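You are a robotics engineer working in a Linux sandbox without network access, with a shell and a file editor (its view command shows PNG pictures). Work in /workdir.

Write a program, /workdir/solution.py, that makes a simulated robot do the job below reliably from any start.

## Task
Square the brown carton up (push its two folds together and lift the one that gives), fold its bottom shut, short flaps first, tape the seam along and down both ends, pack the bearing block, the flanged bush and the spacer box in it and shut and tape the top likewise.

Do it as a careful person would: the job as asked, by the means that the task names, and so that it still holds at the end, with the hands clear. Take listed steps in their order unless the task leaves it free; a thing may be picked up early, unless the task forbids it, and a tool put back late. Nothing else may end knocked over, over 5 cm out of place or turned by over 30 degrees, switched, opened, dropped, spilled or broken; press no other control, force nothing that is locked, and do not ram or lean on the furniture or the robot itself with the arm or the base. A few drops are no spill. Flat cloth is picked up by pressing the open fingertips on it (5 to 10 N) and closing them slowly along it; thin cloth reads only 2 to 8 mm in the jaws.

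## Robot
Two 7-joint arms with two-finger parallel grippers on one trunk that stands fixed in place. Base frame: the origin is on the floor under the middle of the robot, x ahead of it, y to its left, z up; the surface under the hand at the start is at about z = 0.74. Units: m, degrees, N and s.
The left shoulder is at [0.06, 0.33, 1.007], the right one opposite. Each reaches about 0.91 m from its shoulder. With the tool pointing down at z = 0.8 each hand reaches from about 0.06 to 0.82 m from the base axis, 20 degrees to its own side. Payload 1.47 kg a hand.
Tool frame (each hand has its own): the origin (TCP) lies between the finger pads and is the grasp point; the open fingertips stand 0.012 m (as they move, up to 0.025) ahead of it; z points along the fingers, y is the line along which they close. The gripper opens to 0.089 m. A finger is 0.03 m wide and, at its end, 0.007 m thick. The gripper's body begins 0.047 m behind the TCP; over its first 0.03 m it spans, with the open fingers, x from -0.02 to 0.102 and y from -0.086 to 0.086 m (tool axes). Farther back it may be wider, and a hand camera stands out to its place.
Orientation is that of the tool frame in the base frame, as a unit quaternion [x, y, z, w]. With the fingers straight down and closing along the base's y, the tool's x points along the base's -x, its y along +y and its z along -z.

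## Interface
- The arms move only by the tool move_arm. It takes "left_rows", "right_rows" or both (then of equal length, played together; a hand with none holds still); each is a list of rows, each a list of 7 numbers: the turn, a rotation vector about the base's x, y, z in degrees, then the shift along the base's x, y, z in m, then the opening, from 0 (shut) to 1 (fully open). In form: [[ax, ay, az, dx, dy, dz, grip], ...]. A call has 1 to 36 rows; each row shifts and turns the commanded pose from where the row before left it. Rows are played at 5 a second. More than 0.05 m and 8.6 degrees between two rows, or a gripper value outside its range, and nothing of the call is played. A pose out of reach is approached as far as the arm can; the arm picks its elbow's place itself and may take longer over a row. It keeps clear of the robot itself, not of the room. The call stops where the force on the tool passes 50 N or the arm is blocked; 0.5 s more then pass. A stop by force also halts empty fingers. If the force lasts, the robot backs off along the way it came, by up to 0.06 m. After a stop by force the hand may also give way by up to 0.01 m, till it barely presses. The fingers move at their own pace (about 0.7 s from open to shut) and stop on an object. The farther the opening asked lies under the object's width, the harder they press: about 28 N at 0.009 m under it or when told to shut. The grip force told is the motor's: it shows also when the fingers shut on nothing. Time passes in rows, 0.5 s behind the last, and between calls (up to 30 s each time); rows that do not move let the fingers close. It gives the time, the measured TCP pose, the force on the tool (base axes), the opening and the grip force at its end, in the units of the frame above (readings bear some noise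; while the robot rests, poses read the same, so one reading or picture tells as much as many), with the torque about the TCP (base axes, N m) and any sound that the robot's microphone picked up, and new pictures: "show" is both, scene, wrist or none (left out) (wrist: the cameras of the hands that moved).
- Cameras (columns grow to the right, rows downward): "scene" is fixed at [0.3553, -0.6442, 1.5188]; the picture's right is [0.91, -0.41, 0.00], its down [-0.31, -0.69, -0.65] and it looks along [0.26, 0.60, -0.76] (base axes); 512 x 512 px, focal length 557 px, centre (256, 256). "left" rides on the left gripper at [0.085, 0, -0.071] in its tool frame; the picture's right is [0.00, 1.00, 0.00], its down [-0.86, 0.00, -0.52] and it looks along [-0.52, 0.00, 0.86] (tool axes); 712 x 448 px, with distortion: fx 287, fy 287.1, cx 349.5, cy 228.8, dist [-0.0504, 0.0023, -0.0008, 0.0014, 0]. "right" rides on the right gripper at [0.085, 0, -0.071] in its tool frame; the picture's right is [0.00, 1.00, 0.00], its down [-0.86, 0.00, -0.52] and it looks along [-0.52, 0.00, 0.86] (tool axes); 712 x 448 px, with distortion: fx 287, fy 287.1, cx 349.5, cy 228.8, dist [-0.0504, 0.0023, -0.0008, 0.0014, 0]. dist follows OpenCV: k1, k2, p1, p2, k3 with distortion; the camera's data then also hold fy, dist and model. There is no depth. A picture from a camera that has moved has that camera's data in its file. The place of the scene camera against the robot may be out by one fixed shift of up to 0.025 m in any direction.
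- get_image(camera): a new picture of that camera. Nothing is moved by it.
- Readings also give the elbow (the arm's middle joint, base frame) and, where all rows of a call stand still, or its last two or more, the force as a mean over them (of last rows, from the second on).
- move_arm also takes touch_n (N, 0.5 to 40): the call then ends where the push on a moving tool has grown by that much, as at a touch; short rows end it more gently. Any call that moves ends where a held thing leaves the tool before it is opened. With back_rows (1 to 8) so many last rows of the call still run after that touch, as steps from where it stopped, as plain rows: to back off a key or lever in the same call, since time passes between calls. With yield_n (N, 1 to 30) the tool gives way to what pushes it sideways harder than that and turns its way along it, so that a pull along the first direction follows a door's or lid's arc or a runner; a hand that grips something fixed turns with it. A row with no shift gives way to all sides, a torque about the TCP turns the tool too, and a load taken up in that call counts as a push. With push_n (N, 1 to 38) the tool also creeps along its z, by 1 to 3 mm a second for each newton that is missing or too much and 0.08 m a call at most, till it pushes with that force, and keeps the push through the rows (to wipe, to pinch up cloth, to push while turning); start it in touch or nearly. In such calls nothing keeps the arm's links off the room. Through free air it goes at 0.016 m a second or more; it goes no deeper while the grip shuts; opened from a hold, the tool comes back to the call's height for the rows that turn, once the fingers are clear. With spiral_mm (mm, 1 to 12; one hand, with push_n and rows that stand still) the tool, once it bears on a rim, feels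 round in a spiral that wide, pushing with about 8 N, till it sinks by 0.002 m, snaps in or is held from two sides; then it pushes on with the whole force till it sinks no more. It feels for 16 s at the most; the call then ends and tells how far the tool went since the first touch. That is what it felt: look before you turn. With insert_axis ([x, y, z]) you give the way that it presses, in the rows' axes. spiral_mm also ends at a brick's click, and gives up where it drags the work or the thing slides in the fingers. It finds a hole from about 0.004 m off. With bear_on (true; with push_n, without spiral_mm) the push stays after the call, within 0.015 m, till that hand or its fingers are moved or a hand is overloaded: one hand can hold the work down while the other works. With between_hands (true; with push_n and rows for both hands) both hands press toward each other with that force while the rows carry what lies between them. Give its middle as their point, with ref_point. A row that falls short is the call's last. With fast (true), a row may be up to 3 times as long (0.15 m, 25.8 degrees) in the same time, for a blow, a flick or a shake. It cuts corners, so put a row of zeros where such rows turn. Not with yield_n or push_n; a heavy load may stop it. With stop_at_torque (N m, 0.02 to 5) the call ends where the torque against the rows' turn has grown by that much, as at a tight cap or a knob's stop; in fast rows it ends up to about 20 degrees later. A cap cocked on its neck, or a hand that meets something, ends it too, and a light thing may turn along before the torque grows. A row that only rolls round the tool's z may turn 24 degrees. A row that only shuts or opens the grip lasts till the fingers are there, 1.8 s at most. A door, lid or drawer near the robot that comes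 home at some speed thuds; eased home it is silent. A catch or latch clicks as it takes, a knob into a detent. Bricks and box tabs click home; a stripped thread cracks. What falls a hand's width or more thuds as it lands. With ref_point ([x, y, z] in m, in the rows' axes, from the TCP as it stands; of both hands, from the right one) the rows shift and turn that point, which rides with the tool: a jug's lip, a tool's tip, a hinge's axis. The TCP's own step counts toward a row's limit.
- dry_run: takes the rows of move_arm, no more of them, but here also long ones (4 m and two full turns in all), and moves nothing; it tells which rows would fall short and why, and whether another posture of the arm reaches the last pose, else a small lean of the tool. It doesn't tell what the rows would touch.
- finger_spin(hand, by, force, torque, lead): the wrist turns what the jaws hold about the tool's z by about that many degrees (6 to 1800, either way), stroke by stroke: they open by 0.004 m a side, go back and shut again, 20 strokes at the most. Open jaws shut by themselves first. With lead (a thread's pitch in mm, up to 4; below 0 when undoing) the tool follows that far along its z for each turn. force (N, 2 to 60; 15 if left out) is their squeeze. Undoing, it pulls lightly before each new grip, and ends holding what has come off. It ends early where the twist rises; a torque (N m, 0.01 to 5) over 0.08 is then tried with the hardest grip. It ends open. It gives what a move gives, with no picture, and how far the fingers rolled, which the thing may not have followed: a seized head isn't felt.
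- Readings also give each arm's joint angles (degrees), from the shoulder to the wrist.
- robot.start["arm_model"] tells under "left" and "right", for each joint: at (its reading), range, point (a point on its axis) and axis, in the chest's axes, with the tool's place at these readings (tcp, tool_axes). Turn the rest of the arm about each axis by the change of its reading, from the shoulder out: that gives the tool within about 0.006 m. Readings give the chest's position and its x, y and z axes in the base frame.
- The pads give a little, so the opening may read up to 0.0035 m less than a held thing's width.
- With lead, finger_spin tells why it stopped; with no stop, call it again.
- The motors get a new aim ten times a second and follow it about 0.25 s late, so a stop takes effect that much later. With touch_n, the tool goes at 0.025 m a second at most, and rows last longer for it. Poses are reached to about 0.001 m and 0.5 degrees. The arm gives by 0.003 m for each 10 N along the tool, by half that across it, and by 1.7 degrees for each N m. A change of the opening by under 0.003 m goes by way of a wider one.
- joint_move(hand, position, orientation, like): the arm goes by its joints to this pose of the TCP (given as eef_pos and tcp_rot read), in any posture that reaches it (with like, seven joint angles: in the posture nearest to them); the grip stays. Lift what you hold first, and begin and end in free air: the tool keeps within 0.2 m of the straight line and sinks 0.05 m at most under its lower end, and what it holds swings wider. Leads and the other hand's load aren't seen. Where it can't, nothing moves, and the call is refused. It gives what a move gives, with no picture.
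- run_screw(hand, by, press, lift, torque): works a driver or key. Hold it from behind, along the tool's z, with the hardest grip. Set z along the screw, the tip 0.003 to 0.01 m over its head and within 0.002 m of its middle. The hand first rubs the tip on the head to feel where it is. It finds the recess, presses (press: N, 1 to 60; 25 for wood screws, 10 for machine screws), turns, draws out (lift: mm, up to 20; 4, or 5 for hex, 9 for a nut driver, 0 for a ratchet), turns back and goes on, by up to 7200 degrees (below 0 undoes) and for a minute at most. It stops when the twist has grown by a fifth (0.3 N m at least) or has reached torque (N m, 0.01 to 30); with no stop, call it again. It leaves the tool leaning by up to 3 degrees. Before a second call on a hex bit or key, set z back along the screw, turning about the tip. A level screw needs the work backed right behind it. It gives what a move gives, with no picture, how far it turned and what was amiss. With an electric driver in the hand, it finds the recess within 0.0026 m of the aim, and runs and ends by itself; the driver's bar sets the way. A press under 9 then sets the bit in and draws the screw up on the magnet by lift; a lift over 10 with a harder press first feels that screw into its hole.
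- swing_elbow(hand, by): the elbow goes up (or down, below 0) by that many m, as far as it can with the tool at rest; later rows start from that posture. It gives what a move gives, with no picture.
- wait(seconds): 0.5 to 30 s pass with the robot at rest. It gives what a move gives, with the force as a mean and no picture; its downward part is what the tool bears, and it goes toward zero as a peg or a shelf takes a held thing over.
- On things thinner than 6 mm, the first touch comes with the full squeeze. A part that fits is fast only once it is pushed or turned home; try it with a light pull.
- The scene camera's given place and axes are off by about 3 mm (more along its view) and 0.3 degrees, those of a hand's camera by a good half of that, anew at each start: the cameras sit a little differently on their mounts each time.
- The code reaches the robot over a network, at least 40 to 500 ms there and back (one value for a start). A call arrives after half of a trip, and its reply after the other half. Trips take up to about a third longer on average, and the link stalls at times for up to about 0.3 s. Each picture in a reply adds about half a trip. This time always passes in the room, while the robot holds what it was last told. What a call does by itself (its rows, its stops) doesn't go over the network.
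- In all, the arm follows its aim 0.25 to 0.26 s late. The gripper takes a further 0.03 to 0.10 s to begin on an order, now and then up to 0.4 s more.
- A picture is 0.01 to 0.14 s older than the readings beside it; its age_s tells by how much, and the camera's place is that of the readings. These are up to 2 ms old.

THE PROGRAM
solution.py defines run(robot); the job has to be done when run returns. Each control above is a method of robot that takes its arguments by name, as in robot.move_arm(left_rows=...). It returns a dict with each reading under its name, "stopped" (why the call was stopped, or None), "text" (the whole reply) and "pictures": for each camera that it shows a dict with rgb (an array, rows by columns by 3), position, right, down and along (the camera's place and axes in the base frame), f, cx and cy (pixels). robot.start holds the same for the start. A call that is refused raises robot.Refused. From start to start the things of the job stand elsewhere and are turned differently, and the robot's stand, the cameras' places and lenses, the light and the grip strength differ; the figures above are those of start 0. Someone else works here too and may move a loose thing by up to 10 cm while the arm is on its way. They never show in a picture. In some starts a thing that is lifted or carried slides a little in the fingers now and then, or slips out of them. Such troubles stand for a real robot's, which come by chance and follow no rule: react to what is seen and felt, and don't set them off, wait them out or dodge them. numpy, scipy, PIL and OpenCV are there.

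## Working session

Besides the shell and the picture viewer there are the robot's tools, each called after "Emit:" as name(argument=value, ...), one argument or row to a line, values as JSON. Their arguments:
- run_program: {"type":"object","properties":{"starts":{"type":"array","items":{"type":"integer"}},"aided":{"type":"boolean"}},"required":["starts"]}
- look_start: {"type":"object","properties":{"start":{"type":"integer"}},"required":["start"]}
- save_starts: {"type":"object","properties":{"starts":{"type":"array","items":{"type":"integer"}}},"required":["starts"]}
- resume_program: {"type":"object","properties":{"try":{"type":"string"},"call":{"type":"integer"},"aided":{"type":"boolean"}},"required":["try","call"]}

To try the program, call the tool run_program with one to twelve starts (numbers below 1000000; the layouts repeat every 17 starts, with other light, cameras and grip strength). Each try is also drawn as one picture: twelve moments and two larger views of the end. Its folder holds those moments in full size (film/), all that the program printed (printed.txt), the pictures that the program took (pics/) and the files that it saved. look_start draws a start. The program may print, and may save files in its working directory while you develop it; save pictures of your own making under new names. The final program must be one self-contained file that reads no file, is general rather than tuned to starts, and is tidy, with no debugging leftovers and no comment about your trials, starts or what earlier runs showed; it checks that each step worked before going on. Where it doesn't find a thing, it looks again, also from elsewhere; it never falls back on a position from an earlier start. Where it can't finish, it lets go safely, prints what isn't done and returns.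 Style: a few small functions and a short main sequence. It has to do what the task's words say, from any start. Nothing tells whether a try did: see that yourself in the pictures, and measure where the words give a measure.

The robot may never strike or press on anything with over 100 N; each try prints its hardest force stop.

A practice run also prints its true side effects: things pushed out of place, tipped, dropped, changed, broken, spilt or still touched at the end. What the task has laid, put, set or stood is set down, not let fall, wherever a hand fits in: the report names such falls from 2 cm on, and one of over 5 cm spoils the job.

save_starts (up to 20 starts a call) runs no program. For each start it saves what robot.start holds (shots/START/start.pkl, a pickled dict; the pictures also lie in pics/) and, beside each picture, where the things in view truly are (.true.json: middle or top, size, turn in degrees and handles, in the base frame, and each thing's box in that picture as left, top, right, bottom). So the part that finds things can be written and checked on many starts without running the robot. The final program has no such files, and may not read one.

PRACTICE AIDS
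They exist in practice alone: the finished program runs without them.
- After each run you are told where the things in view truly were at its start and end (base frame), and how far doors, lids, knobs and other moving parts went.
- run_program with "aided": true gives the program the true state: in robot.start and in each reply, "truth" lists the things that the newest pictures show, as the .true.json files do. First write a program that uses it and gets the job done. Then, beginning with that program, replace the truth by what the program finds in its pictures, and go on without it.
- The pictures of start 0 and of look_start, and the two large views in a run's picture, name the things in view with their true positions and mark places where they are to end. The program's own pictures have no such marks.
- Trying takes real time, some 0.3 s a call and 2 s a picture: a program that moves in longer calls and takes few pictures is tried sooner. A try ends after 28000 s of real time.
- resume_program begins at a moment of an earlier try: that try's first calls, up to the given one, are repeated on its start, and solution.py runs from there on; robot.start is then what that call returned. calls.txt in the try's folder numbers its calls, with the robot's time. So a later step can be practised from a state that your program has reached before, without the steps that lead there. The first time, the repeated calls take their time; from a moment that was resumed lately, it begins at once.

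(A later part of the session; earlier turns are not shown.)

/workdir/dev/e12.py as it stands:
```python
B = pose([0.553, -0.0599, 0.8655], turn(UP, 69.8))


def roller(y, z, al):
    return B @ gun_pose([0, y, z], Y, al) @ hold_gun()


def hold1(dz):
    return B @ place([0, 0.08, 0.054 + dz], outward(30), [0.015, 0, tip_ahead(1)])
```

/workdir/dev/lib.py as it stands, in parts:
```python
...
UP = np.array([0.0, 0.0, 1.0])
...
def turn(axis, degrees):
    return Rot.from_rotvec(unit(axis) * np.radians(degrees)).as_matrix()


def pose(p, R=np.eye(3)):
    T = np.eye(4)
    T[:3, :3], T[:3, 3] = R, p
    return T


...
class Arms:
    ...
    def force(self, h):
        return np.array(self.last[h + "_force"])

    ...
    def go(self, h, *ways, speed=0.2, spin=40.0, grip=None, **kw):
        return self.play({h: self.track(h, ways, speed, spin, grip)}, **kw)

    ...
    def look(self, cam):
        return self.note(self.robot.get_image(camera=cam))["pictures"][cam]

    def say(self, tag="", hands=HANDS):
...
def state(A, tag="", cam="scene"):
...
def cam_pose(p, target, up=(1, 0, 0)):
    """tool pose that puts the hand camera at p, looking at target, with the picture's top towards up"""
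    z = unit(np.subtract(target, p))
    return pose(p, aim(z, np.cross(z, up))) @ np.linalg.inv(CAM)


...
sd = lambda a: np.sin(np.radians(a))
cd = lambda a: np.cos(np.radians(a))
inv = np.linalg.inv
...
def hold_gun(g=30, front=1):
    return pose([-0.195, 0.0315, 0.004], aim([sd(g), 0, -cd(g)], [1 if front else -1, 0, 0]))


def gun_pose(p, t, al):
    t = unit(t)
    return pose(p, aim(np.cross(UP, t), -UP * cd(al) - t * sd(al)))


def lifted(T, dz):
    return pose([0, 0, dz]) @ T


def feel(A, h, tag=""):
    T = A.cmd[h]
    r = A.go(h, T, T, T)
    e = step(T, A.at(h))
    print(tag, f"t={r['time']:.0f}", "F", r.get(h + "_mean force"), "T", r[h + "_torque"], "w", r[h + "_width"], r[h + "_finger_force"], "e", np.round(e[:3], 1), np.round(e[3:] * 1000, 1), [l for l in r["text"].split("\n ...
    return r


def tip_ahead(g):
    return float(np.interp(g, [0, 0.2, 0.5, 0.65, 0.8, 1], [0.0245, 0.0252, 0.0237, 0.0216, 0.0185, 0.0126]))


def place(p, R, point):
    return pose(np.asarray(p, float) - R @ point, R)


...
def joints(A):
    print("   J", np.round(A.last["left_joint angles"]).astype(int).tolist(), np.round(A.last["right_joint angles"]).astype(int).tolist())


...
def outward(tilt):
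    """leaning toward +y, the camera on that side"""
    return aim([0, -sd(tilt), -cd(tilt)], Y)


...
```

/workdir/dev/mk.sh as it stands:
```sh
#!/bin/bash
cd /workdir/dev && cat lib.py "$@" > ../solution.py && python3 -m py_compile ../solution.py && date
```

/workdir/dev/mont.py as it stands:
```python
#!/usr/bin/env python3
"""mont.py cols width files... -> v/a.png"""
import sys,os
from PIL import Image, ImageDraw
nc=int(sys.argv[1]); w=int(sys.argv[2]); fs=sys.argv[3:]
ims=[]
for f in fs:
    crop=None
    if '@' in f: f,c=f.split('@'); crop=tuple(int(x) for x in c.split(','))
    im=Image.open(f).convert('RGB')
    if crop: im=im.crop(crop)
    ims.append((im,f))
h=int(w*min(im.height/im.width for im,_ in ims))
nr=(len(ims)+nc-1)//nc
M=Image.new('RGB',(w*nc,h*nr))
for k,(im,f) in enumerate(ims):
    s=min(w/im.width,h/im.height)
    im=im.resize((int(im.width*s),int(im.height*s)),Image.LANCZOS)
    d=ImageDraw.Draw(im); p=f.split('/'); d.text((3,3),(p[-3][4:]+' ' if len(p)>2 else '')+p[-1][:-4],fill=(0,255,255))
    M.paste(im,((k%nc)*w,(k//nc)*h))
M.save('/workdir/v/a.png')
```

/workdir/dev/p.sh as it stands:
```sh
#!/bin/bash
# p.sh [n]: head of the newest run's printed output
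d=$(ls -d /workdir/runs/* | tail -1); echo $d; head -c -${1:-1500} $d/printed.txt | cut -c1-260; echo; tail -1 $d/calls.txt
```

Emit:
resume_program(
  try="021_start5",
  call=165,
  aided=true,
)

```text
start 5: the program ran to its end; ended at 311 s after 25 calls; force stops 0; side effects: tape gun is still touched; picture: runs/022_start5/film.png
truly, at the start (base frame, m): brown carton middle [0.63, 0.005, 0.742], turned -90.0 degrees; bearing block middle [0.682, 0.145, 0.753], turned 7.0 degrees; brown carton inside top [0.585, 0.005, 0.818], turned -90.0 degrees; flanged bush middle [0.753, 0.316, 0.755], turned 25.0 degrees; spacer box middle [0.827, 0.238, 0.755], turned -4.0 degrees; brown carton back bottom flap middle [0.541, -0.145, 0.751], turned to 0.0 degrees (shut 90.0, open 0.0); brown carton right bottom flap middle [0.545, -0.17, 0.744], turned to -0.0 degrees (shut 90.0, open 0.0); brown carton front bottom flap middle [0.541, 0.005, 0.742], turned to 0.0 degrees (shut 90.0, open 0.0); brown carton left bottom flap middle [0.545, 0.03, 0.748], turned to 0.0 degrees (shut 90.0, open 0.0); brown carton back wall middle [0.63, -0.145, 0.751], turned to 178.0 degrees (shut 90.0, open 0.0); brown carton right wall middle [0.63, -0.17, 0.744], turned to 2.0 degrees (shut 90.0, open 0.0); brown carton left wall middle [0.63, 0.03, 0.748], turned to 2.0 degrees (shut 90.0, open 0.0); brown carton back top flap middle [0.719, -0.145, 0.751], turned to 0.0 degrees (shut 90.0, open 0.0); brown carton front top flap middle [0.719, 0.005, 0.742], turned to 0.0 degrees (shut 90.0, open 0.0); brown carton left top flap middle [0.715, 0.03, 0.748], turned to 0.0 degrees (shut 90.0, open 0.0); red tape gun middle [0.634, -0.406, 0.769], turned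 10.0 degrees
truly, at the end (base frame, m): brown carton middle [0.526, -0.133, 0.866], turned -20.0 degrees; bearing block middle [0.5, 0.361, 0.753], turned 7.0 degrees; brown carton inside top [0.552, -0.06, 0.911], turned -20.0 degrees; flanged bush middle [0.753, 0.316, 0.755], turned 25.0 degrees; spacer box middle [0.827, 0.238, 0.755], turned -4.0 degrees; red tape gun middle [0.599, -0.076, 1.072], turned 75.0 degrees; brown carton back bottom flap middle [0.567, -0.024, 0.917], turned to 90.2 degrees (shut 90.0, open 0.0); brown carton back wall middle [0.58, 0.012, 0.866], turned to 90.5 degrees (shut 90.0, open 0.0); brown carton left bottom flap middle [0.493, -0.039, 0.913], turned to 89.9 degrees (shut 90.0, open 0.0); brown carton right bottom flap middle [0.613, -0.082, 0.913], turned to 89.9 degrees (shut 90.0, open 0.0); brown carton front bottom flap middle [0.539, -0.097, 0.917], turned to 90.2 degrees (shut 90.0, open 0.0); brown carton left wall middle [0.457, -0.026, 0.866], turned to 89.5 degrees (shut 90.0, open 0.0); brown carton right wall middle [0.649, -0.095, 0.866], turned to 89.5 degrees (shut 90.0, open 0.0); brown carton back top flap middle [0.58, 0.012, 0.778], turned to -0.0 degrees (shut 90.0, open 0.0); brown carton left top flap middle [0.457, -0.026, 0.782], turned to 0.0 degrees (shut 90.0, open 0.0); brown carton right top flap middle [0.649, -0.095, 0.782], turned to -0.0 degrees (shut 90.0, open 0.0)
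truly, parts that move: brown carton back bottom flap turns from 90 (shut) to 0 (open) degrees: 0 at the start, 0 to 90.3 on the way, 90.2 at the end; brown carton right bottom flap turns from 90 (shut) to 0 (open) degrees: -0 at the start, -0 to 90 on the way, 89.9 at the end; brown carton front bottom flap turns from 90 (shut) to 0 (open) degrees: 0 at the start, 0 to 90.3 on the way, 90.2 at the end; brown carton left bottom flap turns from 90 (shut) to 0 (open) degrees: 0 at the start, 0 to 90 on the way, 89.9 at the end; brown carton back wall turns from 90 (shut) to 0 (open) degrees: 178 at the start, 90.3 to 178 on the way, 90.5 at the end; brown carton right wall turns from 90 (shut) to 0 (open) degrees: 2 at the start, 2 to 89.7 on the way, 89.5 at the end; brown carton left wall turns from 90 (shut) to 0 (open) degrees: 2 at the start, 2 to 89.7 on the way, 89.5 at the end; brown carton back top flap turns from 90 (shut) to 0 (open) degrees: 0 at the start, -0.1 to 0.6 on the way, -0 at the end
 t=280 F [-8.24, 3.64, 33.63] T [0.18, 0.21, 0.01] w 0.048 9.4 e [-0.2 -0.7  0.4] [-0.1  0.7 15.3] []
## shut t=280 walls L/R/B 89.5 89.5 90.5 | bot LRFB 90.0 90.0 90.3 90.3 | top 0.0 -0.0 1.1 0.0 | [0.526, -0.132, 0.866] yaw -20.0 tilt 90 | F [-9.0, 2.7, 35.3] [-0.2, 0.2, -3.4]
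 t=283 F [3.07, -1.16, -3.82] T [-0.25, -0.53, -0.08] w 0.022 28.4 e [-0.5 -1.4 -0.3] [ 1.4 -2.1  2.2] []
   TEXT: heard: rip
yz -0.109 0.047 t=286 F [3.72, -1.61, -4.41] T [-0.3, -0.6, -0.05] w 0.022 27.8 e [-0.7 -1.3 -0.3] [-0.1 -2.5  1.9] []
   TEXT: heard: rip
yz -0.106 0.056 t=288 F [3.29, -1.39, -1.23] T [-0.22, -0.48, 0.02] w 0.022 28.6 e [-0.5 -1.2 -0.2] [ 0.5 -2.3  3.4] []
yz -0.098 0.063 t=290 F [2.48, -0.94, 0.11] T [-0.14, -0.29, 0.01] w 0.022 28.5 e [-0.3 -1.  -0.2] [-0.8 -0.9  4.1] []
   TEXT: heard: rip
yz -0.085 0.063 t=293 F [0.69, -0.21, 3.34] T [0.01, 0.17, 0.02] w 0.022 27.1 e [0.1 0.  0.1] [-2.   0.8  4.4] []
   TEXT: heard: rip
yz -0.05 0.062 t=296 F [1.01, -0.18, 3.68] T [0.04, 0.16, 0.04] w 0.022 27.8 e [0.1 0.1 0. ] [-2.6  0.1  5.2] []
   TEXT: heard: rip, rip
yz 0.0 0.062 t=299 F [0.88, -0.38, 5.41] T [0.04, 0.14, 0.02] w 0.022 27.3 e [ 0.1 -0.2 -0.1] [-0.5 -0.7  5.1] []
## mid t=299 walls L/R/B 89.5 89.5 90.5 | bot LRFB 90.0 90.0 90.3 90.3 | top 0.0 ? 1.2 -0.1 | [0.526, -0.133, 0.866] yaw -20.0 tilt 90 | F [-6.9, 3.0, 33.5] [1.4, -0.9, 4.3]
   (left the tool, going on)
## let go t=302 walls L/R/B 89.5 89.5 90.5 | bot LRFB 90.0 90.0 90.3 90.3 | top 0.0 ? 1.1 -0.0 | [0.526, -0.133, 0.866] yaw -20.0 tilt 90 | F [0.6, 0.1, 0.1] [0.4, -1.1, -2.9]
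 t=304 F [-0.07, -0.14, -2.89] T [-0.01, 0.16, 0.04] w 0.022 27.7 e [ 0.  -0.2 -0.1] [ 0.5 -0.2  0.2] []
   J [127, -70, -104, 106, 31, 50, -112] [-77, 29, 104, 117, 31, 32, 107]
## look t=311 walls L/R/B 89.5 89.5 90.5 | bot LRFB 89.9 89.9 90.2 90.2 | top 0.0 -0.0 ? -0.0 | [0.526, -0.133, 0.866] yaw -20.0 tilt 90 | F [-0.7, -0.3, -0.2] [-1.4, 0.2, -3.1]
```

```bash
cd /workdir; d=$(ls -d runs/* | tail -1); tail -1 $d/calls.txt; python3 dev/mont.py 2 700 $(ls $d/pics/*.png | tail -2)
```

```text
190 311.2 s get_image
```

View /workdir/v/a.png

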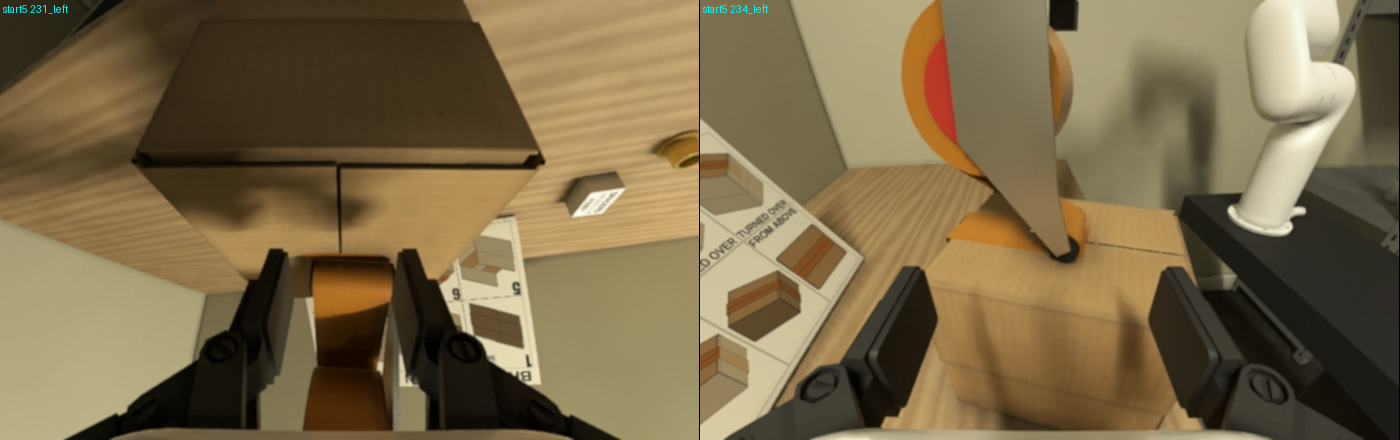

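```bash
cd /workdir/dev; cat >> e12.py <<'E'


def hold2(dz):
    return B @ place([0.06, -0.02, 0.054 + dz], turn(UP, -90) @ outward(35), [0.015, 0, tip_ahead(0.8)])
E
cat > e12c.py <<'E'

def run(robot):
    A = Arms(robot)
    A.grip = dict(left=1, right=0)
    A.go("left", B @ pose([0.08, 0, 0.05]) @ inv(B) @ hold2(0), hold2(0.01), grip=0.8); A.go("left", hold2(-0.006), speed=0.03); feel(A, "left"); joints(A)
    for y, z, al in ((0, 0.062, 0), (0.04, 0.062, 15), (0.07, 0.062, 30), (0.095, 0.061, 45), (0.105, 0.057, 50), (0.110, 0.047, 52), (0.110, 0.025, 52), (0.110, -0.005, 52)):
        A.go("right", roller(y, z, al), speed=0.04); feel(A, "right", f"yz {y} {z} {al}")
    joints(A); state(A, "down", "left"); A.look("scene")
    for al in (46, 42, 38, 34, 30, 25):
        r = A.go("right", roller(y, z, al), speed=0.04); feel(A, "right", f"al {al}")
        if "snap" in r["text"]:
            break
    A.go("right", roller(0.13, z, al), speed=0.03); feel(A, "right")
    A.go("right", roller(0.15, 0.1, al), speed=0.05); feel(A, "right")
    A.go("left", hold2(0.05))
    c = B @ [0.2, 0.2, 0.17, 1]
    A.go("left", cam_pose(c[:3], (B @ [0, 0.08, 0.0, 1])[:3], UP), grip=1); joints(A); state(A, "look", "left"); A.look("scene")
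E
./mk.sh e12.py e12c.py
```

```text
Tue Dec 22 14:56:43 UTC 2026
```

Emit:
resume_program(
  try="022_start5",
  call=190,
  aided=true,
)

```text
start 5: the program ran to its end; ended at 372 s after 42 calls; force stops 0; side effects: tape gun is still touched; picture: runs/023_start5/film.png
truly, at the start (base frame, m): brown carton middle [0.63, 0.005, 0.742], turned -90.0 degrees; bearing block middle [0.682, 0.145, 0.753], turned 7.0 degrees; brown carton inside top [0.585, 0.005, 0.818], turned -90.0 degrees; flanged bush middle [0.753, 0.316, 0.755], turned 25.0 degrees; spacer box middle [0.827, 0.238, 0.755], turned -4.0 degrees; brown carton back bottom flap middle [0.541, -0.145, 0.751], turned to 0.0 degrees (shut 90.0, open 0.0); brown carton right bottom flap middle [0.545, -0.17, 0.744], turned to -0.0 degrees (shut 90.0, open 0.0); brown carton front bottom flap middle [0.541, 0.005, 0.742], turned to 0.0 degrees (shut 90.0, open 0.0); brown carton left bottom flap middle [0.545, 0.03, 0.748], turned to 0.0 degrees (shut 90.0, open 0.0); brown carton back wall middle [0.63, -0.145, 0.751], turned to 178.0 degrees (shut 90.0, open 0.0); brown carton right wall middle [0.63, -0.17, 0.744], turned to 2.0 degrees (shut 90.0, open 0.0); brown carton left wall middle [0.63, 0.03, 0.748], turned to 2.0 degrees (shut 90.0, open 0.0); brown carton back top flap middle [0.719, -0.145, 0.751], turned to 0.0 degrees (shut 90.0, open 0.0); brown carton front top flap middle [0.719, 0.005, 0.742], turned to 0.0 degrees (shut 90.0, open 0.0); brown carton left top flap middle [0.715, 0.03, 0.748], turned to 0.0 degrees (shut 90.0, open 0.0); red tape gun middle [0.634, -0.406, 0.769], turned 10.0 degrees
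truly, at the end (base frame, m): brown carton middle [0.524, -0.133, 0.866], turned -20.0 degrees; bearing block middle [0.5, 0.361, 0.753], turned 7.0 degrees; brown carton inside top [0.551, -0.061, 0.911], turned -20.0 degrees; flanged bush middle [0.753, 0.316, 0.755], turned 25.0 degrees; spacer box middle [0.827, 0.238, 0.755], turned -4.0 degrees; red tape gun middle [0.393, -0.011, 1.117], turned -46.0 degrees; brown carton left wall middle [0.456, -0.026, 0.866], turned to 89.4 degrees (shut 90.0, open 0.0); brown carton left bottom flap middle [0.491, -0.04, 0.913], turned to 90.0 degrees (shut 90.0, open 0.0); brown carton back wall middle [0.578, 0.011, 0.866], turned to 90.6 degrees (shut 90.0, open 0.0); brown carton back bottom flap middle [0.565, -0.025, 0.917], turned to 90.1 degrees (shut 90.0, open 0.0); brown carton left top flap middle [0.456, -0.026, 0.782], turned to 0.0 degrees (shut 90.0, open 0.0); brown carton back top flap middle [0.578, 0.011, 0.778], turned to -0.6 degrees (shut 90.0, open 0.0); brown carton front bottom flap middle [0.537, -0.097, 0.917], turned to 90.3 degrees (shut 90.0, open 0.0); brown carton right bottom flap middle [0.611, -0.083, 0.913], turned to 90.0 degrees (shut 90.0, open 0.0); brown carton right wall middle [0.647, -0.096, 0.866], turned to 89.4 degrees (shut 90.0, open 0.0); brown carton front top flap middle [0.525, -0.133, 0.778], turned to 1.2 degrees (shut 90.0, open 0.0)
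truly, parts that move: brown carton back bottom flap turns from 90 (shut) to 0 (open) degrees: 0 at the start, 0 to 90.3 on the way, 90.1 at the end; brown carton right bottom flap turns from 90 (shut) to 0 (open) degrees: -0 at the start, -0 to 90.1 on the way, 90 at the end; brown carton front bottom flap turns from 90 (shut) to 0 (open) degrees: 0 at the start, 0 to 90.4 on the way, 90.3 at the end; brown carton left bottom flap turns from 90 (shut) to 0 (open) degrees: 0 at the start, 0 to 90.1 on the way, 90 at the end; brown carton back wall turns from 90 (shut) to 0 (open) degrees: 178 at the start, 90.4 to 178 on the way, 90.6 at the end; brown carton right wall turns from 90 (shut) to 0 (open) degrees: 2 at the start, 2 to 89.6 on the way, 89.4 at the end; brown carton left wall turns from 90 (shut) to 0 (open) degrees: 2 at the start, 2 to 89.6 on the way, 89.4 at the end; brown carton back top flap turns from 90 (shut) to 0 (open) degrees: 0 at the start, -0.8 to 0.6 on the way, -0.6 at the end
04, 117, 31, 32, 107]
yz 0 0.062 0 t=322 F [-0.21, -0.05, 5.79] T [0.1, 0.39, 0.03] w 0.022 28.4 e [ 0.4  0.2 -0.1] [ 0.2 -0.8  5. ] []
yz 0.04 0.062 15 t=326 F [9.03, -1.38, -2.2] T [-0.19, -1.64, -0.33] w 0.0243 27.6 e [-0.1 -3.3 -0.9] [ 5.1 -3.2  4. ] []
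   TEXT: heard: rip
   (left the tool, going on)
   TEXT: heard: rip
yz 0.07 0.062 30 t=331 F [0.62, -0.09, 3.84] T [-0.21, -0.41, -0.03] w 0.0221 27.8 e [-0.2 -1.1 -0. ] [0.4 0.  3.9] []
   TEXT: heard: rip, rip
yz 0.095 0.061 45 t=335 F [0.11, -0.1, 3.25] T [-0.26, -0.6, -0.02] w 0.0221 27.8 e [-0.4 -1.3 -0.1] [-0.6  0.7  3.1] []
yz 0.105 0.057 50 t=338 F [-0.23, -0.19, 5.7] T [-0.48, -0.93, -0.08] w 0.0224 28.0 e [-0.6 -1.8 -0.1] [-0.2  0.   4. ] []
yz 0.11 0.047 52 t=340 F [-0.65, 0.74, 7.94] T [-0.31, -1.29, 0.03] w 0.0239 27.3 e [-0.  -2.8  0.3] [-1.2  1.3  5.7] []
   TEXT: heard: rip
yz 0.11 0.025 52 t=343 F [-0.49, 1.5, 8.9] T [-0.33, -1.75, 0.17] w 0.0284 27.7 e [-0.  -3.5  0.7] [-1.1  2.   7.3] []
   TEXT: heard: rip
yz 0.11 -0.005 52 t=345 F [0.3, 1.23, 9.7] T [-0.67, -2.05, 0.23] w 0.0354 27.7 e [-0.6 -4.1  0.5] [-0.7  0.8  6. ] []
   J [165, -42, -128, 85, 3, 61, 95] [-78, 10, 148, 169, 30, -60, 106]
## down t=345 walls L/R/B 89.4 89.4 90.6 | bot LRFB 90.0 90.0 90.3 90.3 | top 0.0 -0.0 0.8 -0.3 | [0.524, -0.133, 0.866] yaw -20.0 tilt 90 | F [0.1, -1.4, 1.2] [0.6, -0.2, 9.7]
al 46 t=348 F [-1.4, 0.9, 10.92] T [-0.72, -1.95, 0.03] w 0.0364 27.8 e [-0.8 -4.1  0.6] [-0.6  1.4  7.8] []
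al 42 t=350 F [-0.09, 0.64, 11.27] T [-0.78, -2.06, 0.1] w 0.0369 28.2 e [-0.9 -4.3  0.2] [-0.7  1.4  9.6] []
al 38 t=352 F [-0.15, 0.6, 12.08] T [-0.79, -2.05, 0.1] w 0.0375 27.9 e [-0.9 -4.6  0.4] [-0.9  1.7  9.3] []
al 34 t=355 F [-1.73, 1.35, 13.9] T [-0.83, -2.13, 0.11] w 0.039 27.7 e [-0.7 -4.7  0.3] [-0.8  1.7 11. ] []
al 30 t=357 F [-0.83, 1.31, 15.08] T [-0.86, -2.28, 0.15] w 0.0392 28.2 e [-0.8 -4.8  0.6] [-0.1  2.1 12. ] []
al 25 t=359 F [-0.62, 1.3, 16.46] T [-0.99, -2.27, 0.14] w 0.0411 27.9 e [-1.1 -5.   0.3] [ 0.2  2.4 13.4] []
 t=362 F [1.9, -0.55, 14.31] T [-1.11, -2.34, 0.07] w 0.0421 27.9 e [-1.4 -5.1  0.2] [ 1.6  0.5 11.4] []
   TEXT: heard: snap
 t=366 F [0.2, 0.18, -4.03] T [0.07, 0.18, -0.03] w 0.0223 28.4 e [ 0.  -0.  -0.1] [ 0.  -1.4 -1. ] []
   J [85, -99, -103, 153, -36, 21, -71] [-124, 40, 175, 152, 24, 6, 123]
## look t=372 walls L/R/B 89.4 89.4 90.6 | bot LRFB 90.0 90.0 90.3 90.1 | top 0.0 -0.0 1.2 -0.6 | [0.524, -0.133, 0.866] yaw -20.0 tilt 90 | F [-0.5, -1.5, 0.0] [0.3, 0.2, -4.8]
```

```bash
cd /workdir; dev/p.sh 2300; d=$(ls -d runs/* | tail -1); python3 dev/mont.py 2 700 $(ls $d/pics/*.png | tail -4)
```

```text
/workdir/runs/023_start5
 t=320 F [0.1, 0.22, 5.8] T [0.05, 0.07, -0.07] w 0.0712 2.1 e [-0.1 -0.1 -0.2] [-0.   0.2  4.9] []
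   J [165, -42, -129, 85, 3, 61, 95] [-77, 29, 104, 117, 31, 32, 107]
yz 0 0.062 0 t=322 F [-0.21, -0.05, 5.79] T [0.1, 0.39, 0.03] w 0.022 28.4 e [ 0.4  0.2 -0.1] [ 0.2 -0.8  5. ] []
yz 0.04 0.062 15 t=326 F [9.03, -1.38, -2.2] T [-0.19, -1.64, -0

232 372.0 s get_image
```

View /workdir/v/a.png

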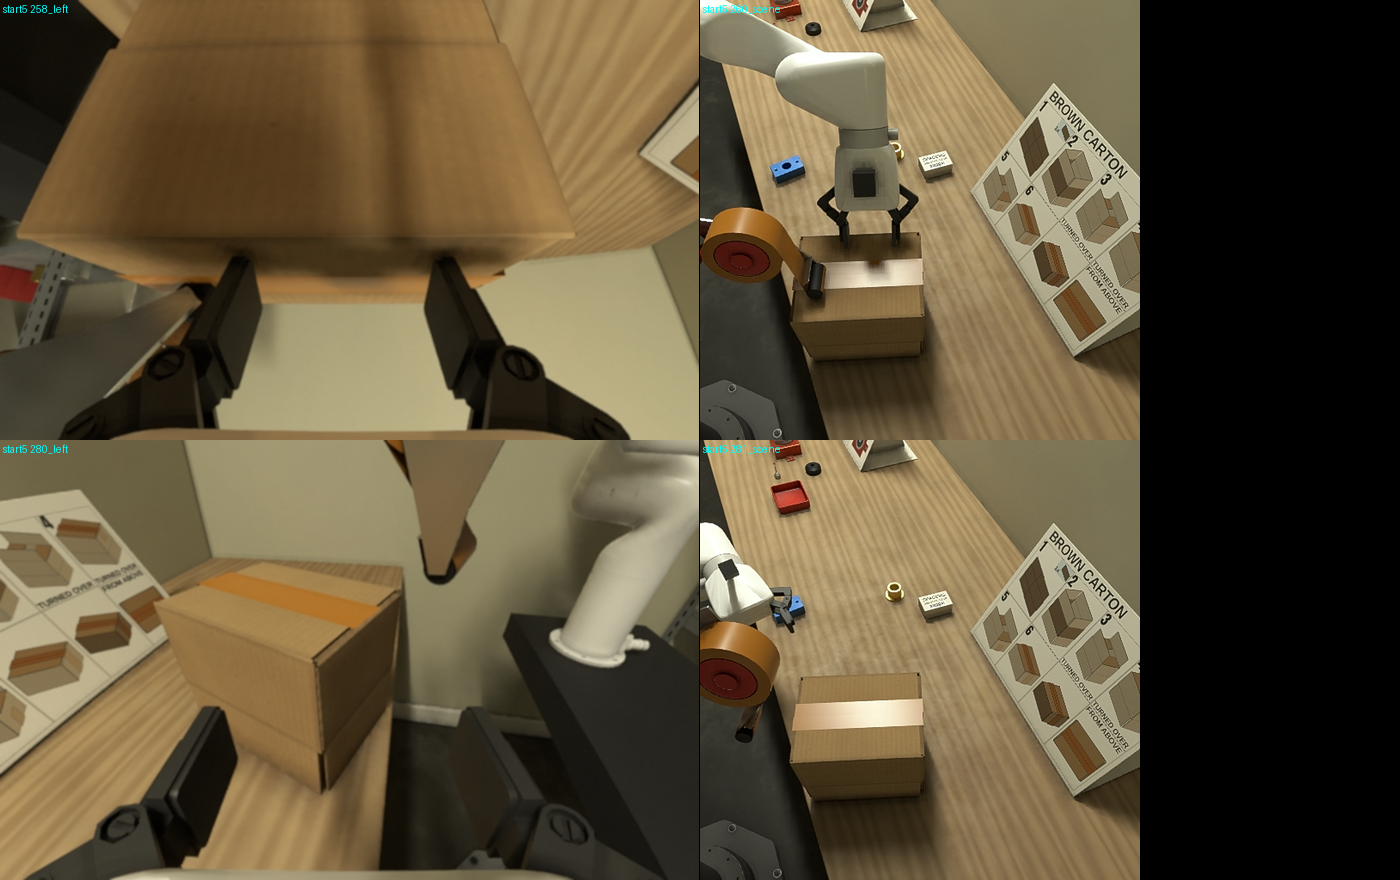

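```bash
cd /workdir/dev; awk '$2>292 && $2<300' ../runs/022_start5/calls.txt; cat > e12d.py <<'E'

def run(robot):
    A = Arms(robot)
    A.grip = dict(left=0.5, right=0)
    y = -0.085
    A.cmd["right"] = roller(y, 0.063, 0)
    def steps(tag, y, n, z=0.063):
        out = []
        for k in range(n):
            y += 0.005
            r = A.go("right", roller(y, z, 0), speed=0.04)
            F = B[:3, :3].T @ A.force("right")
            out.append(f"{-F[1]:.1f}/{F[2]+4.1:.0f}" + ("r" if "rip" in r["text"].split("chest axes")[1] else "") + ("S" if "snap" in r["text"] else ""))
        print(tag, *out)
        return y
    y = steps("go", y, 4)
    robot.wait(seconds=8); y = steps("8s", y, 6)
    robot.wait(seconds=25); y = steps("25s", y, 8)
    A.go("right", roller(y, 0.067, 0)); A.go("right", roller(y, 0.063, 0)); y = steps("lift", y, 8)
E
./mk.sh e12.py e12d.py
```

```text
179 292.8 s move_arm
180 294.6 s move_arm
181 295.8 s move_arm
182 298.2 s move_arm
183 299.4 s move_arm
184 299.5 s get_image
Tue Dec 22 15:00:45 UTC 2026
```

Emit:
resume_program(
  try="022_start5",
  call=179,
  aided=true,
)

```text
start 5: the program ran to its end; ended at 349 s after 30 calls; force stops 0; side effects: carton back bottom is still touched; carton front bottom is still touched; tape gun is still touched; picture: runs/024_start5/film.png
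truly, at the start (base frame, m): brown carton middle [0.63, 0.005, 0.742], turned -90.0 degrees; bearing block middle [0.682, 0.145, 0.753], turned 7.0 degrees; brown carton inside top [0.585, 0.005, 0.818], turned -90.0 degrees; flanged bush middle [0.753, 0.316, 0.755], turned 25.0 degrees; spacer box middle [0.827, 0.238, 0.755], turned -4.0 degrees; brown carton back bottom flap middle [0.541, -0.145, 0.751], turned to 0.0 degrees (shut 90.0, open 0.0); brown carton right bottom flap middle [0.545, -0.17, 0.744], turned to -0.0 degrees (shut 90.0, open 0.0); brown carton front bottom flap middle [0.541, 0.005, 0.742], turned to 0.0 degrees (shut 90.0, open 0.0); brown carton left bottom flap middle [0.545, 0.03, 0.748], turned to 0.0 degrees (shut 90.0, open 0.0); brown carton back wall middle [0.63, -0.145, 0.751], turned to 178.0 degrees (shut 90.0, open 0.0); brown carton right wall middle [0.63, -0.17, 0.744], turned to 2.0 degrees (shut 90.0, open 0.0); brown carton left wall middle [0.63, 0.03, 0.748], turned to 2.0 degrees (shut 90.0, open 0.0); brown carton back top flap middle [0.719, -0.145, 0.751], turned to 0.0 degrees (shut 90.0, open 0.0); brown carton front top flap middle [0.719, 0.005, 0.742], turned to 0.0 degrees (shut 90.0, open 0.0); brown carton left top flap middle [0.715, 0.03, 0.748], turned to 0.0 degrees (shut 90.0, open 0.0); red tape gun middle [0.634, -0.406, 0.769], turned 10.0 degrees
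truly, at the end (base frame, m): brown carton middle [0.527, -0.132, 0.866], turned -20.0 degrees; bearing block middle [0.5, 0.361, 0.753], turned 7.0 degrees; brown carton inside top [0.553, -0.06, 0.911], turned -20.0 degrees; flanged bush middle [0.753, 0.316, 0.755], turned 25.0 degrees; spacer box middle [0.827, 0.238, 0.755], turned -4.0 degrees; brown carton left bottom flap middle [0.493, -0.039, 0.913], turned to 90.0 degrees (shut 90.0, open 0.0); red tape gun middle [0.558, -0.064, 1.073], turned 50.0 degrees; brown carton left wall middle [0.458, -0.026, 0.866], turned to 89.4 degrees (shut 90.0, open 0.0); brown carton back bottom flap middle [0.567, -0.024, 0.917], turned to 90.3 degrees (shut 90.0, open 0.0); brown carton front bottom flap middle [0.54, -0.096, 0.917], turned to 90.3 degrees (shut 90.0, open 0.0); brown carton back wall middle [0.58, 0.012, 0.866], turned to 90.6 degrees (shut 90.0, open 0.0); brown carton right bottom flap middle [0.613, -0.082, 0.913], turned to 90.0 degrees (shut 90.0, open 0.0); brown carton left top flap middle [0.458, -0.026, 0.781], turned to 0.0 degrees (shut 90.0, open 0.0); brown carton right wall middle [0.649, -0.095, 0.866], turned to 89.4 degrees (shut 90.0, open 0.0); brown carton front top flap middle [0.527, -0.132, 0.778], turned to 0.8 degrees (shut 90.0, open 0.0); brown carton right top flap middle [0.649, -0.095, 0.781], turned to -0.0 degrees (shut 90.0, open 0.0)
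truly, parts that move: brown carton back bottom flap turns from 90 (shut) to 0 (open) degrees: 0 at the start, 0 to 90.3 on the way, 90.3 at the end; brown carton right bottom flap turns from 90 (shut) to 0 (open) degrees: -0 at the start, -0 to 90 on the way, 90 at the end; brown carton front bottom flap turns from 90 (shut) to 0 (open) degrees: 0 at the start, 0 to 90.3 on the way, 90.3 at the end; brown carton left bottom flap turns from 90 (shut) to 0 (open) degrees: 0 at the start, 0 to 90 on the way, 90 at the end; brown carton back wall turns from 90 (shut) to 0 (open) degrees: 178 at the start, 90.4 to 178 on the way, 90.6 at the end; brown carton right wall turns from 90 (shut) to 0 (open) degrees: 2 at the start, 2 to 89.6 on the way, 89.4 at the end; brown carton left wall turns from 90 (shut) to 0 (open) degrees: 2 at the start, 2 to 89.6 on the way, 89.4 at the end; brown carton back top flap turns from 90 (shut) to 0 (open) degrees: 0 at the start, -0.1 to 0.6 on the way, 0.3 at the end
   TEXT: heard: rip
go 0.5/7 0.8/8 1.8/7 1.7/9r
   TEXT: heard: rip
   TEXT: heard: rip
8s 0.1/9 1.4/8 1.7/8r 1.1/8 1.4/9 1.4/11r
   TEXT: heard: rip
   TEXT: heard: rip
25s 1.5/8 1.0/8 0.0/9r 1.2/8 -0.2/10 0.5/8 0.9/7r 0.7/8
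   TEXT: heard: rip
   TEXT: heard: rip
lift 0.9/7 1.2/9r 0.7/8 1.6/9 0.8/8 1.3/9r 3.1/7 2.4/7
```

```bash
cd /workdir/dev; sed -i 's/place(\[0.06, -0.02, 0.054 + dz\]/place([0.072, -0.02, 0.054 + dz]/' e12.py; cat >> e12.py <<'E'


def rolling(s, al, N):
    """roller on the carton; s along the tape's way, 0 in the middle of the seam"""
    a, k = abs(s), np.sign(s)
    f = np.clip((a - 0.1) / 0.02, 0, 1) * 90
    n = np.array([0, k * sd(f), cd(f)])
    p = np.array([0, k * min(a, 0.1), 0.0505 - max(0, a - 0.12)]) + n * 0.0155
    F = N * n - (1.0 if N > 0 else 0) * np.cross(n, X)
    r = p - (gun_pose(p, Y, al) @ hold_gun())[:3, 3]
    give = 0.0005 * F + 0.035 * np.cross(np.cross(r, F), r)
    return B @ gun_pose(p - give, Y, al) @ hold_gun()


def gf(A, tag):
    r = A.go("right", *[A.cmd["right"]] * 3)
    F = B[:3, :3].T @ np.array(r["right_mean force"]) + [0, 0, 4.1]
    print(tag, F.round(1), r["right_width"], "L", r["left_mean force"] if "left_mean force" in r else r["left_force"])
E
cat > e12e.py <<'E'

def run(robot):
    A = Arms(robot)
    A.grip = dict(left=0.5, right=0)
    A.go("left", lifted(A.cmd["left"], 0.02), speed=0.03, touch_n=30); A.say()
    A.go("left", hold1(0.03), B @ pose([0.1, 0, 0.03]) @ inv(B) @ hold1(0), B @ pose([0.03, 0, 0.03]) @ inv(B) @ hold2(0), hold2(0.01), grip=0.8); A.go("left", hold2(-0.008), speed=0.03); feel(A, "left"); joints(A)
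    al = lambda s: np.interp(s, [0, 0.1], [0, 52])
    N = lambda s: np.interp(s, [0, 0.1], [8, 4.5])
    lo = 0
    for s in (0.04, 0.08, 0.1, 0.107, 0.114, 0.12, 0.14, 0.175):
        A.go("right", *[rolling(t, al(t), N(t)) for t in np.linspace(lo, s, 6)], speed=0.04); gf(A, f"s {s}"); lo = s
    joints(A); A.look("scene")
    for a in (47, 43, 39, 35, 30, 25):
        r = A.go("right", rolling(s, a, 4.5), speed=0.04); gf(A, f"al {a}")
        if "snap" in r["text"]:
            break
    A.go("right", roller(0.135, -0.005, a), speed=0.03); gf(A, "off")
    A.go("right", roller(0.15, 0.1, a), speed=0.05); gf(A, "up")
    A.go("left", hold2(0.05))
    c = B @ [0.15, 0.25, 0.12, 1]
    A.go("left", cam_pose(c[:3], (B @ [0, 0.08, 0.0, 1])[:3], UP), grip=1); joints(A); state(A, "look", "left")
E
./mk.sh e12.py e12e.py
```

```text
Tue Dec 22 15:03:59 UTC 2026
```

Emit:
resume_program(
  try="022_start5",
  call=183,
  aided=true,
)

```text
start 5: the program ran to its end; ended at 364 s after 41 calls; force stops 0; side effects: tape gun is still touched; picture: runs/025_start5/film.png
truly, at the start (base frame, m): brown carton middle [0.63, 0.005, 0.742], turned -90.0 degrees; bearing block middle [0.682, 0.145, 0.753], turned 7.0 degrees; brown carton inside top [0.585, 0.005, 0.818], turned -90.0 degrees; flanged bush middle [0.753, 0.316, 0.755], turned 25.0 degrees; spacer box middle [0.827, 0.238, 0.755], turned -4.0 degrees; brown carton back bottom flap middle [0.541, -0.145, 0.751], turned to 0.0 degrees (shut 90.0, open 0.0); brown carton right bottom flap middle [0.545, -0.17, 0.744], turned to -0.0 degrees (shut 90.0, open 0.0); brown carton front bottom flap middle [0.541, 0.005, 0.742], turned to 0.0 degrees (shut 90.0, open 0.0); brown carton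 left bottom flap middle [0.545, 0.03, 0.748], turned to 0.0 degrees (shut 90.0, open 0.0); brown carton back wall middle [0.63, -0.145, 0.751], turned to 178.0 degrees (shut 90.0, open 0.0); brown carton right wall middle [0.63, -0.17, 0.744], turned to 2.0 degrees (shut 90.0, open 0.0); brown carton left wall middle [0.63, 0.03, 0.748], turned to 2.0 degrees (shut 90.0, open 0.0); brown carton back top flap middle [0.719, -0.145, 0.751], turned to 0.0 degrees (shut 90.0, open 0.0); brown carton front top flap middle [0.719, 0.005, 0.742], turned to 0.0 degrees (shut 90.0, open 0.0); brown carton left top flap middle [0.715, 0.03, 0.748], turned to 0.0 degrees (shut 90.0, open 0.0); red tape gun middle [0.634, -0.406, 0.769], turned 10.0 degrees
truly, at the end (base frame, m): brown carton middle [0.52, -0.154, 0.866], turned -19.0 degrees; bearing block middle [0.5, 0.361, 0.753], turned 7.0 degrees; brown carton inside top [0.545, -0.081, 0.911], turned -19.0 degrees; flanged bush middle [0.753, 0.316, 0.755], turned 25.0 degrees; spacer box middle [0.827, 0.238, 0.755], turned -4.0 degrees; red tape gun middle [0.395, -0.003, 1.109], turned -21.0 degrees; brown carton left wall middle [0.449, -0.049, 0.866], turned to 89.4 degrees (shut 90.0, open 0.0); brown carton left bottom flap middle [0.485, -0.061, 0.913], turned to 89.7 degrees (shut 90.0, open 0.0); brown carton left top flap middle [0.449, -0.049, 0.781], turned to 0.0 degrees (shut 90.0, open 0.0); brown carton back wall middle [0.57, -0.009, 0.866], turned to 90.6 degrees (shut 90.0, open 0.0); brown carton back bottom flap middle [0.558, -0.045, 0.917], turned to 89.9 degrees (shut 90.0, open 0.0); brown carton back top flap middle [0.571, -0.008, 0.778], turned to -0.8 degrees (shut 90.0, open 0.0);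 brown carton front bottom flap middle [0.532, -0.118, 0.917], turned to 89.9 degrees (shut 90.0, open 0.0); brown carton right bottom flap middle [0.606, -0.101, 0.913], turned to 89.7 degrees (shut 90.0, open 0.0); brown carton front top flap middle [0.521, -0.151, 0.778], turned to 5.0 degrees (shut 90.0, open 0.0); brown carton right wall middle [0.642, -0.114, 0.866], turned to 89.4 degrees (shut 90.0, open 0.0)
truly, parts that move: brown carton back bottom flap turns from 90 (shut) to 0 (open) degrees: 0 at the start, 0 to 90.3 on the way, 89.9 at the end; brown carton right bottom flap turns from 90 (shut) to 0 (open) degrees: -0 at the start, -0 to 90 on the way, 89.7 at the end; brown carton front bottom flap turns from 90 (shut) to 0 (open) degrees: 0 at the start, 0 to 90.3 on the way, 89.9 at the end; brown carton left bottom flap turns from 90 (shut) to 0 (open) degrees: 0 at the start, 0 to 90 on the way, 89.7 at the end; brown carton back wall turns from 90 (shut) to 0 (open) degrees: 178 at the start, 90.5 to 178 on the way, 90.6 at the end; brown carton right wall turns from 90 (shut) to 0 (open) degrees: 2 at the start, 2 to 89.5 on the way, 89.4 at the end; brown carton left wall turns from 90 (shut) to 0 (open) degrees: 2 at the start, 2 to 89.5 on the way, 89.4 at the end; brown carton back top flap turns from 90 (shut) to 0 (open) degrees: 0 at the start, -14.3 to 0 on the way, -0.8 at the end
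 t=300.8 | l p=[ 0.4836 -0.0336  0.9463] e=[ -0.7   0.4 -18.9] ea=0.8 F=[2.5, -0.3, 5.2] w=0.0445 | r p=[ 0.5811 -0.0753  1.1276] e=[0.3 0.2 0.3] ea=0.2 F=[0.6, -0.4, 6.4] w=0.022
 t=307 F [-1.48, 3.83, 20.88] T [-0.1, 0.18, -0.06] w 0.0751 9.9 e [ 0.5 -1.1 -0.3] [ 1.2  1.3 -7.7] []
   J [58, 48, -59, 81, 72, 90, 61] [-77, 29, 104, 118, 31, 31, 107]
s 0.04 [-0.3 -0.7 10.3] 0.022 L [0.45, 2.38, 16.22]
s 0.08 [ 0.2 -0.8  8.9] 0.022 L [0.86, 2.86, 15.43]
   TEXT: heard: snap
s 0.1 [-0.1  3.6  6.3] 0.022 L [1.08, 2.66, 14.74]
s 0.107 [-0.1  2.3  3.6] 0.022 L [1.08, 2.41, 15.24]
s 0.114 [-0.   1.4  0.5] 0.022 L [0.85, 2.95, 15.29]
s 0.12 [0.3 1.8 0.1] 0.022 L [1.01, 2.98, 15.16]
s 0.14 [-0.2  1.7 -0.1] 0.022 L [1.13, 2.86, 15.22]
s 0.175 [0.  1.9 0.2] 0.022 L [1.17, 2.78, 14.82]
   J [58, 48, -59, 81, 72, 89, 61] [-69, 14, 140, 169, 33, -57, 105]
al 47 [0.  2.3 0.1] 0.022 L [1.52, 3.13, 15.01]
al 43 [ 0.1  1.5 -0.4] 0.022 L [1.35, 2.87, 14.68]
al 39 [0.1 4.3 0.6] 0.022 L [1.59, 3.08, 14.9]
al 35 [-0.5  8.8  4.8] 0.022 L [2.54, 2.23, 13.84]
al 30 [ 0.2 10.6  7.4] 0.0225 L [4.07, 1.14, 13.43]
al 25 [-1.2 13.6 12.1] 0.0227 L [4.44, 0.66, 12.68]
off [0.2 0.2 0.1] 0.0222 L [4.25, 2.09, 13.4]
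up [0.1 0.  0.1] 0.0222 L [3.95, 1.94, 13.02]
   (left the tool, going on)
   J [77, 19, -68, 166, 132, 102, -163] [-125, 40, 176, 152, 27, 5, 121]
## look t=364 walls L/R/B 89.4 89.4 90.6 | bot LRFB 89.7 89.7 89.9 89.9 | top 0.0 ? 5.0 -0.8 | [0.52, -0.154, 0.866] yaw -19.0 tilt 90 | F [-0.2, -0.6, -0.5] [0.0, 0.3, -3.1]
```

```bash
cd /workdir; d=$(ls -d runs/* | tail -1); tail -1 $d/calls.txt; python3 dev/mont.py 2 700 $(ls $d/pics/*.png | tail -2)
```

```text
224 364.3 s get_image
```

View /workdir/v/a.png

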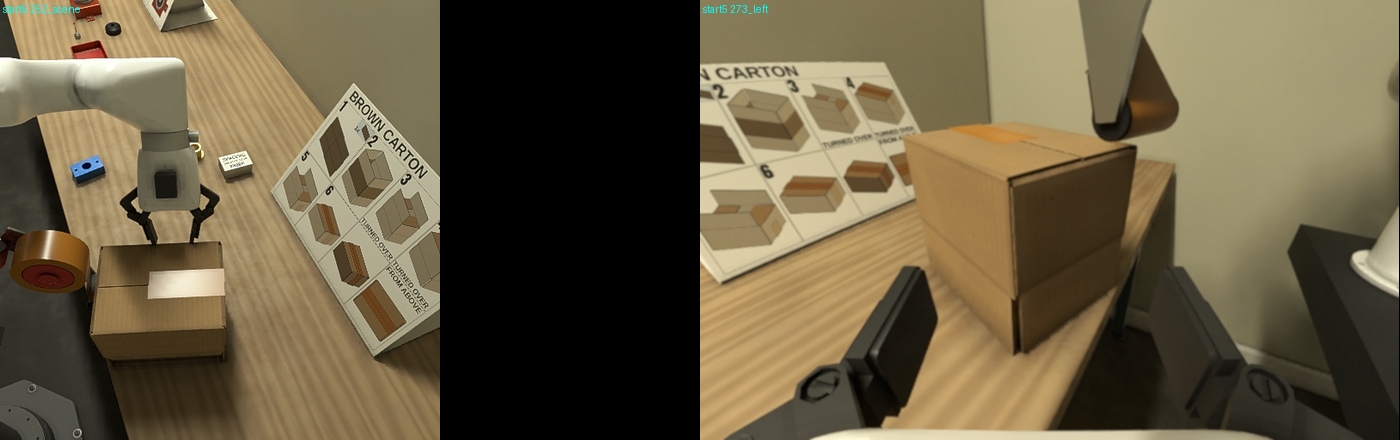

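```bash
cd /workdir/dev; python3 - <<'E'
s=open('e12e.py').read()
s=s.replace('''    A.go("left", lifted(A.cmd["left"], 0.02), speed=0.03, touch_n=30); A.say()
''','''    A.cmd["left"] = pose([-0.001, 0, -0.0105]) @ hold1(-0.008); A.cmd["right"] = roller(0, 0.062, 0)
    A.go("left", hold1(0.03), speed=0.03); A.say()
''').replace('A.go("left", hold2(-0.008), speed=0.03); feel(A, "left"); joints(A)','A.go("left", hold2(-0.008), speed=0.03); feel(A, "left"); state(A, "held", "left")').replace("(47, 43, 39, 35, 30, 25)","(47, 43, 39, 35, 31)")
open('e12e.py','w').write(s)
E
./mk.sh e12.py e12e.py
```

```text
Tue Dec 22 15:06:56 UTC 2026
```

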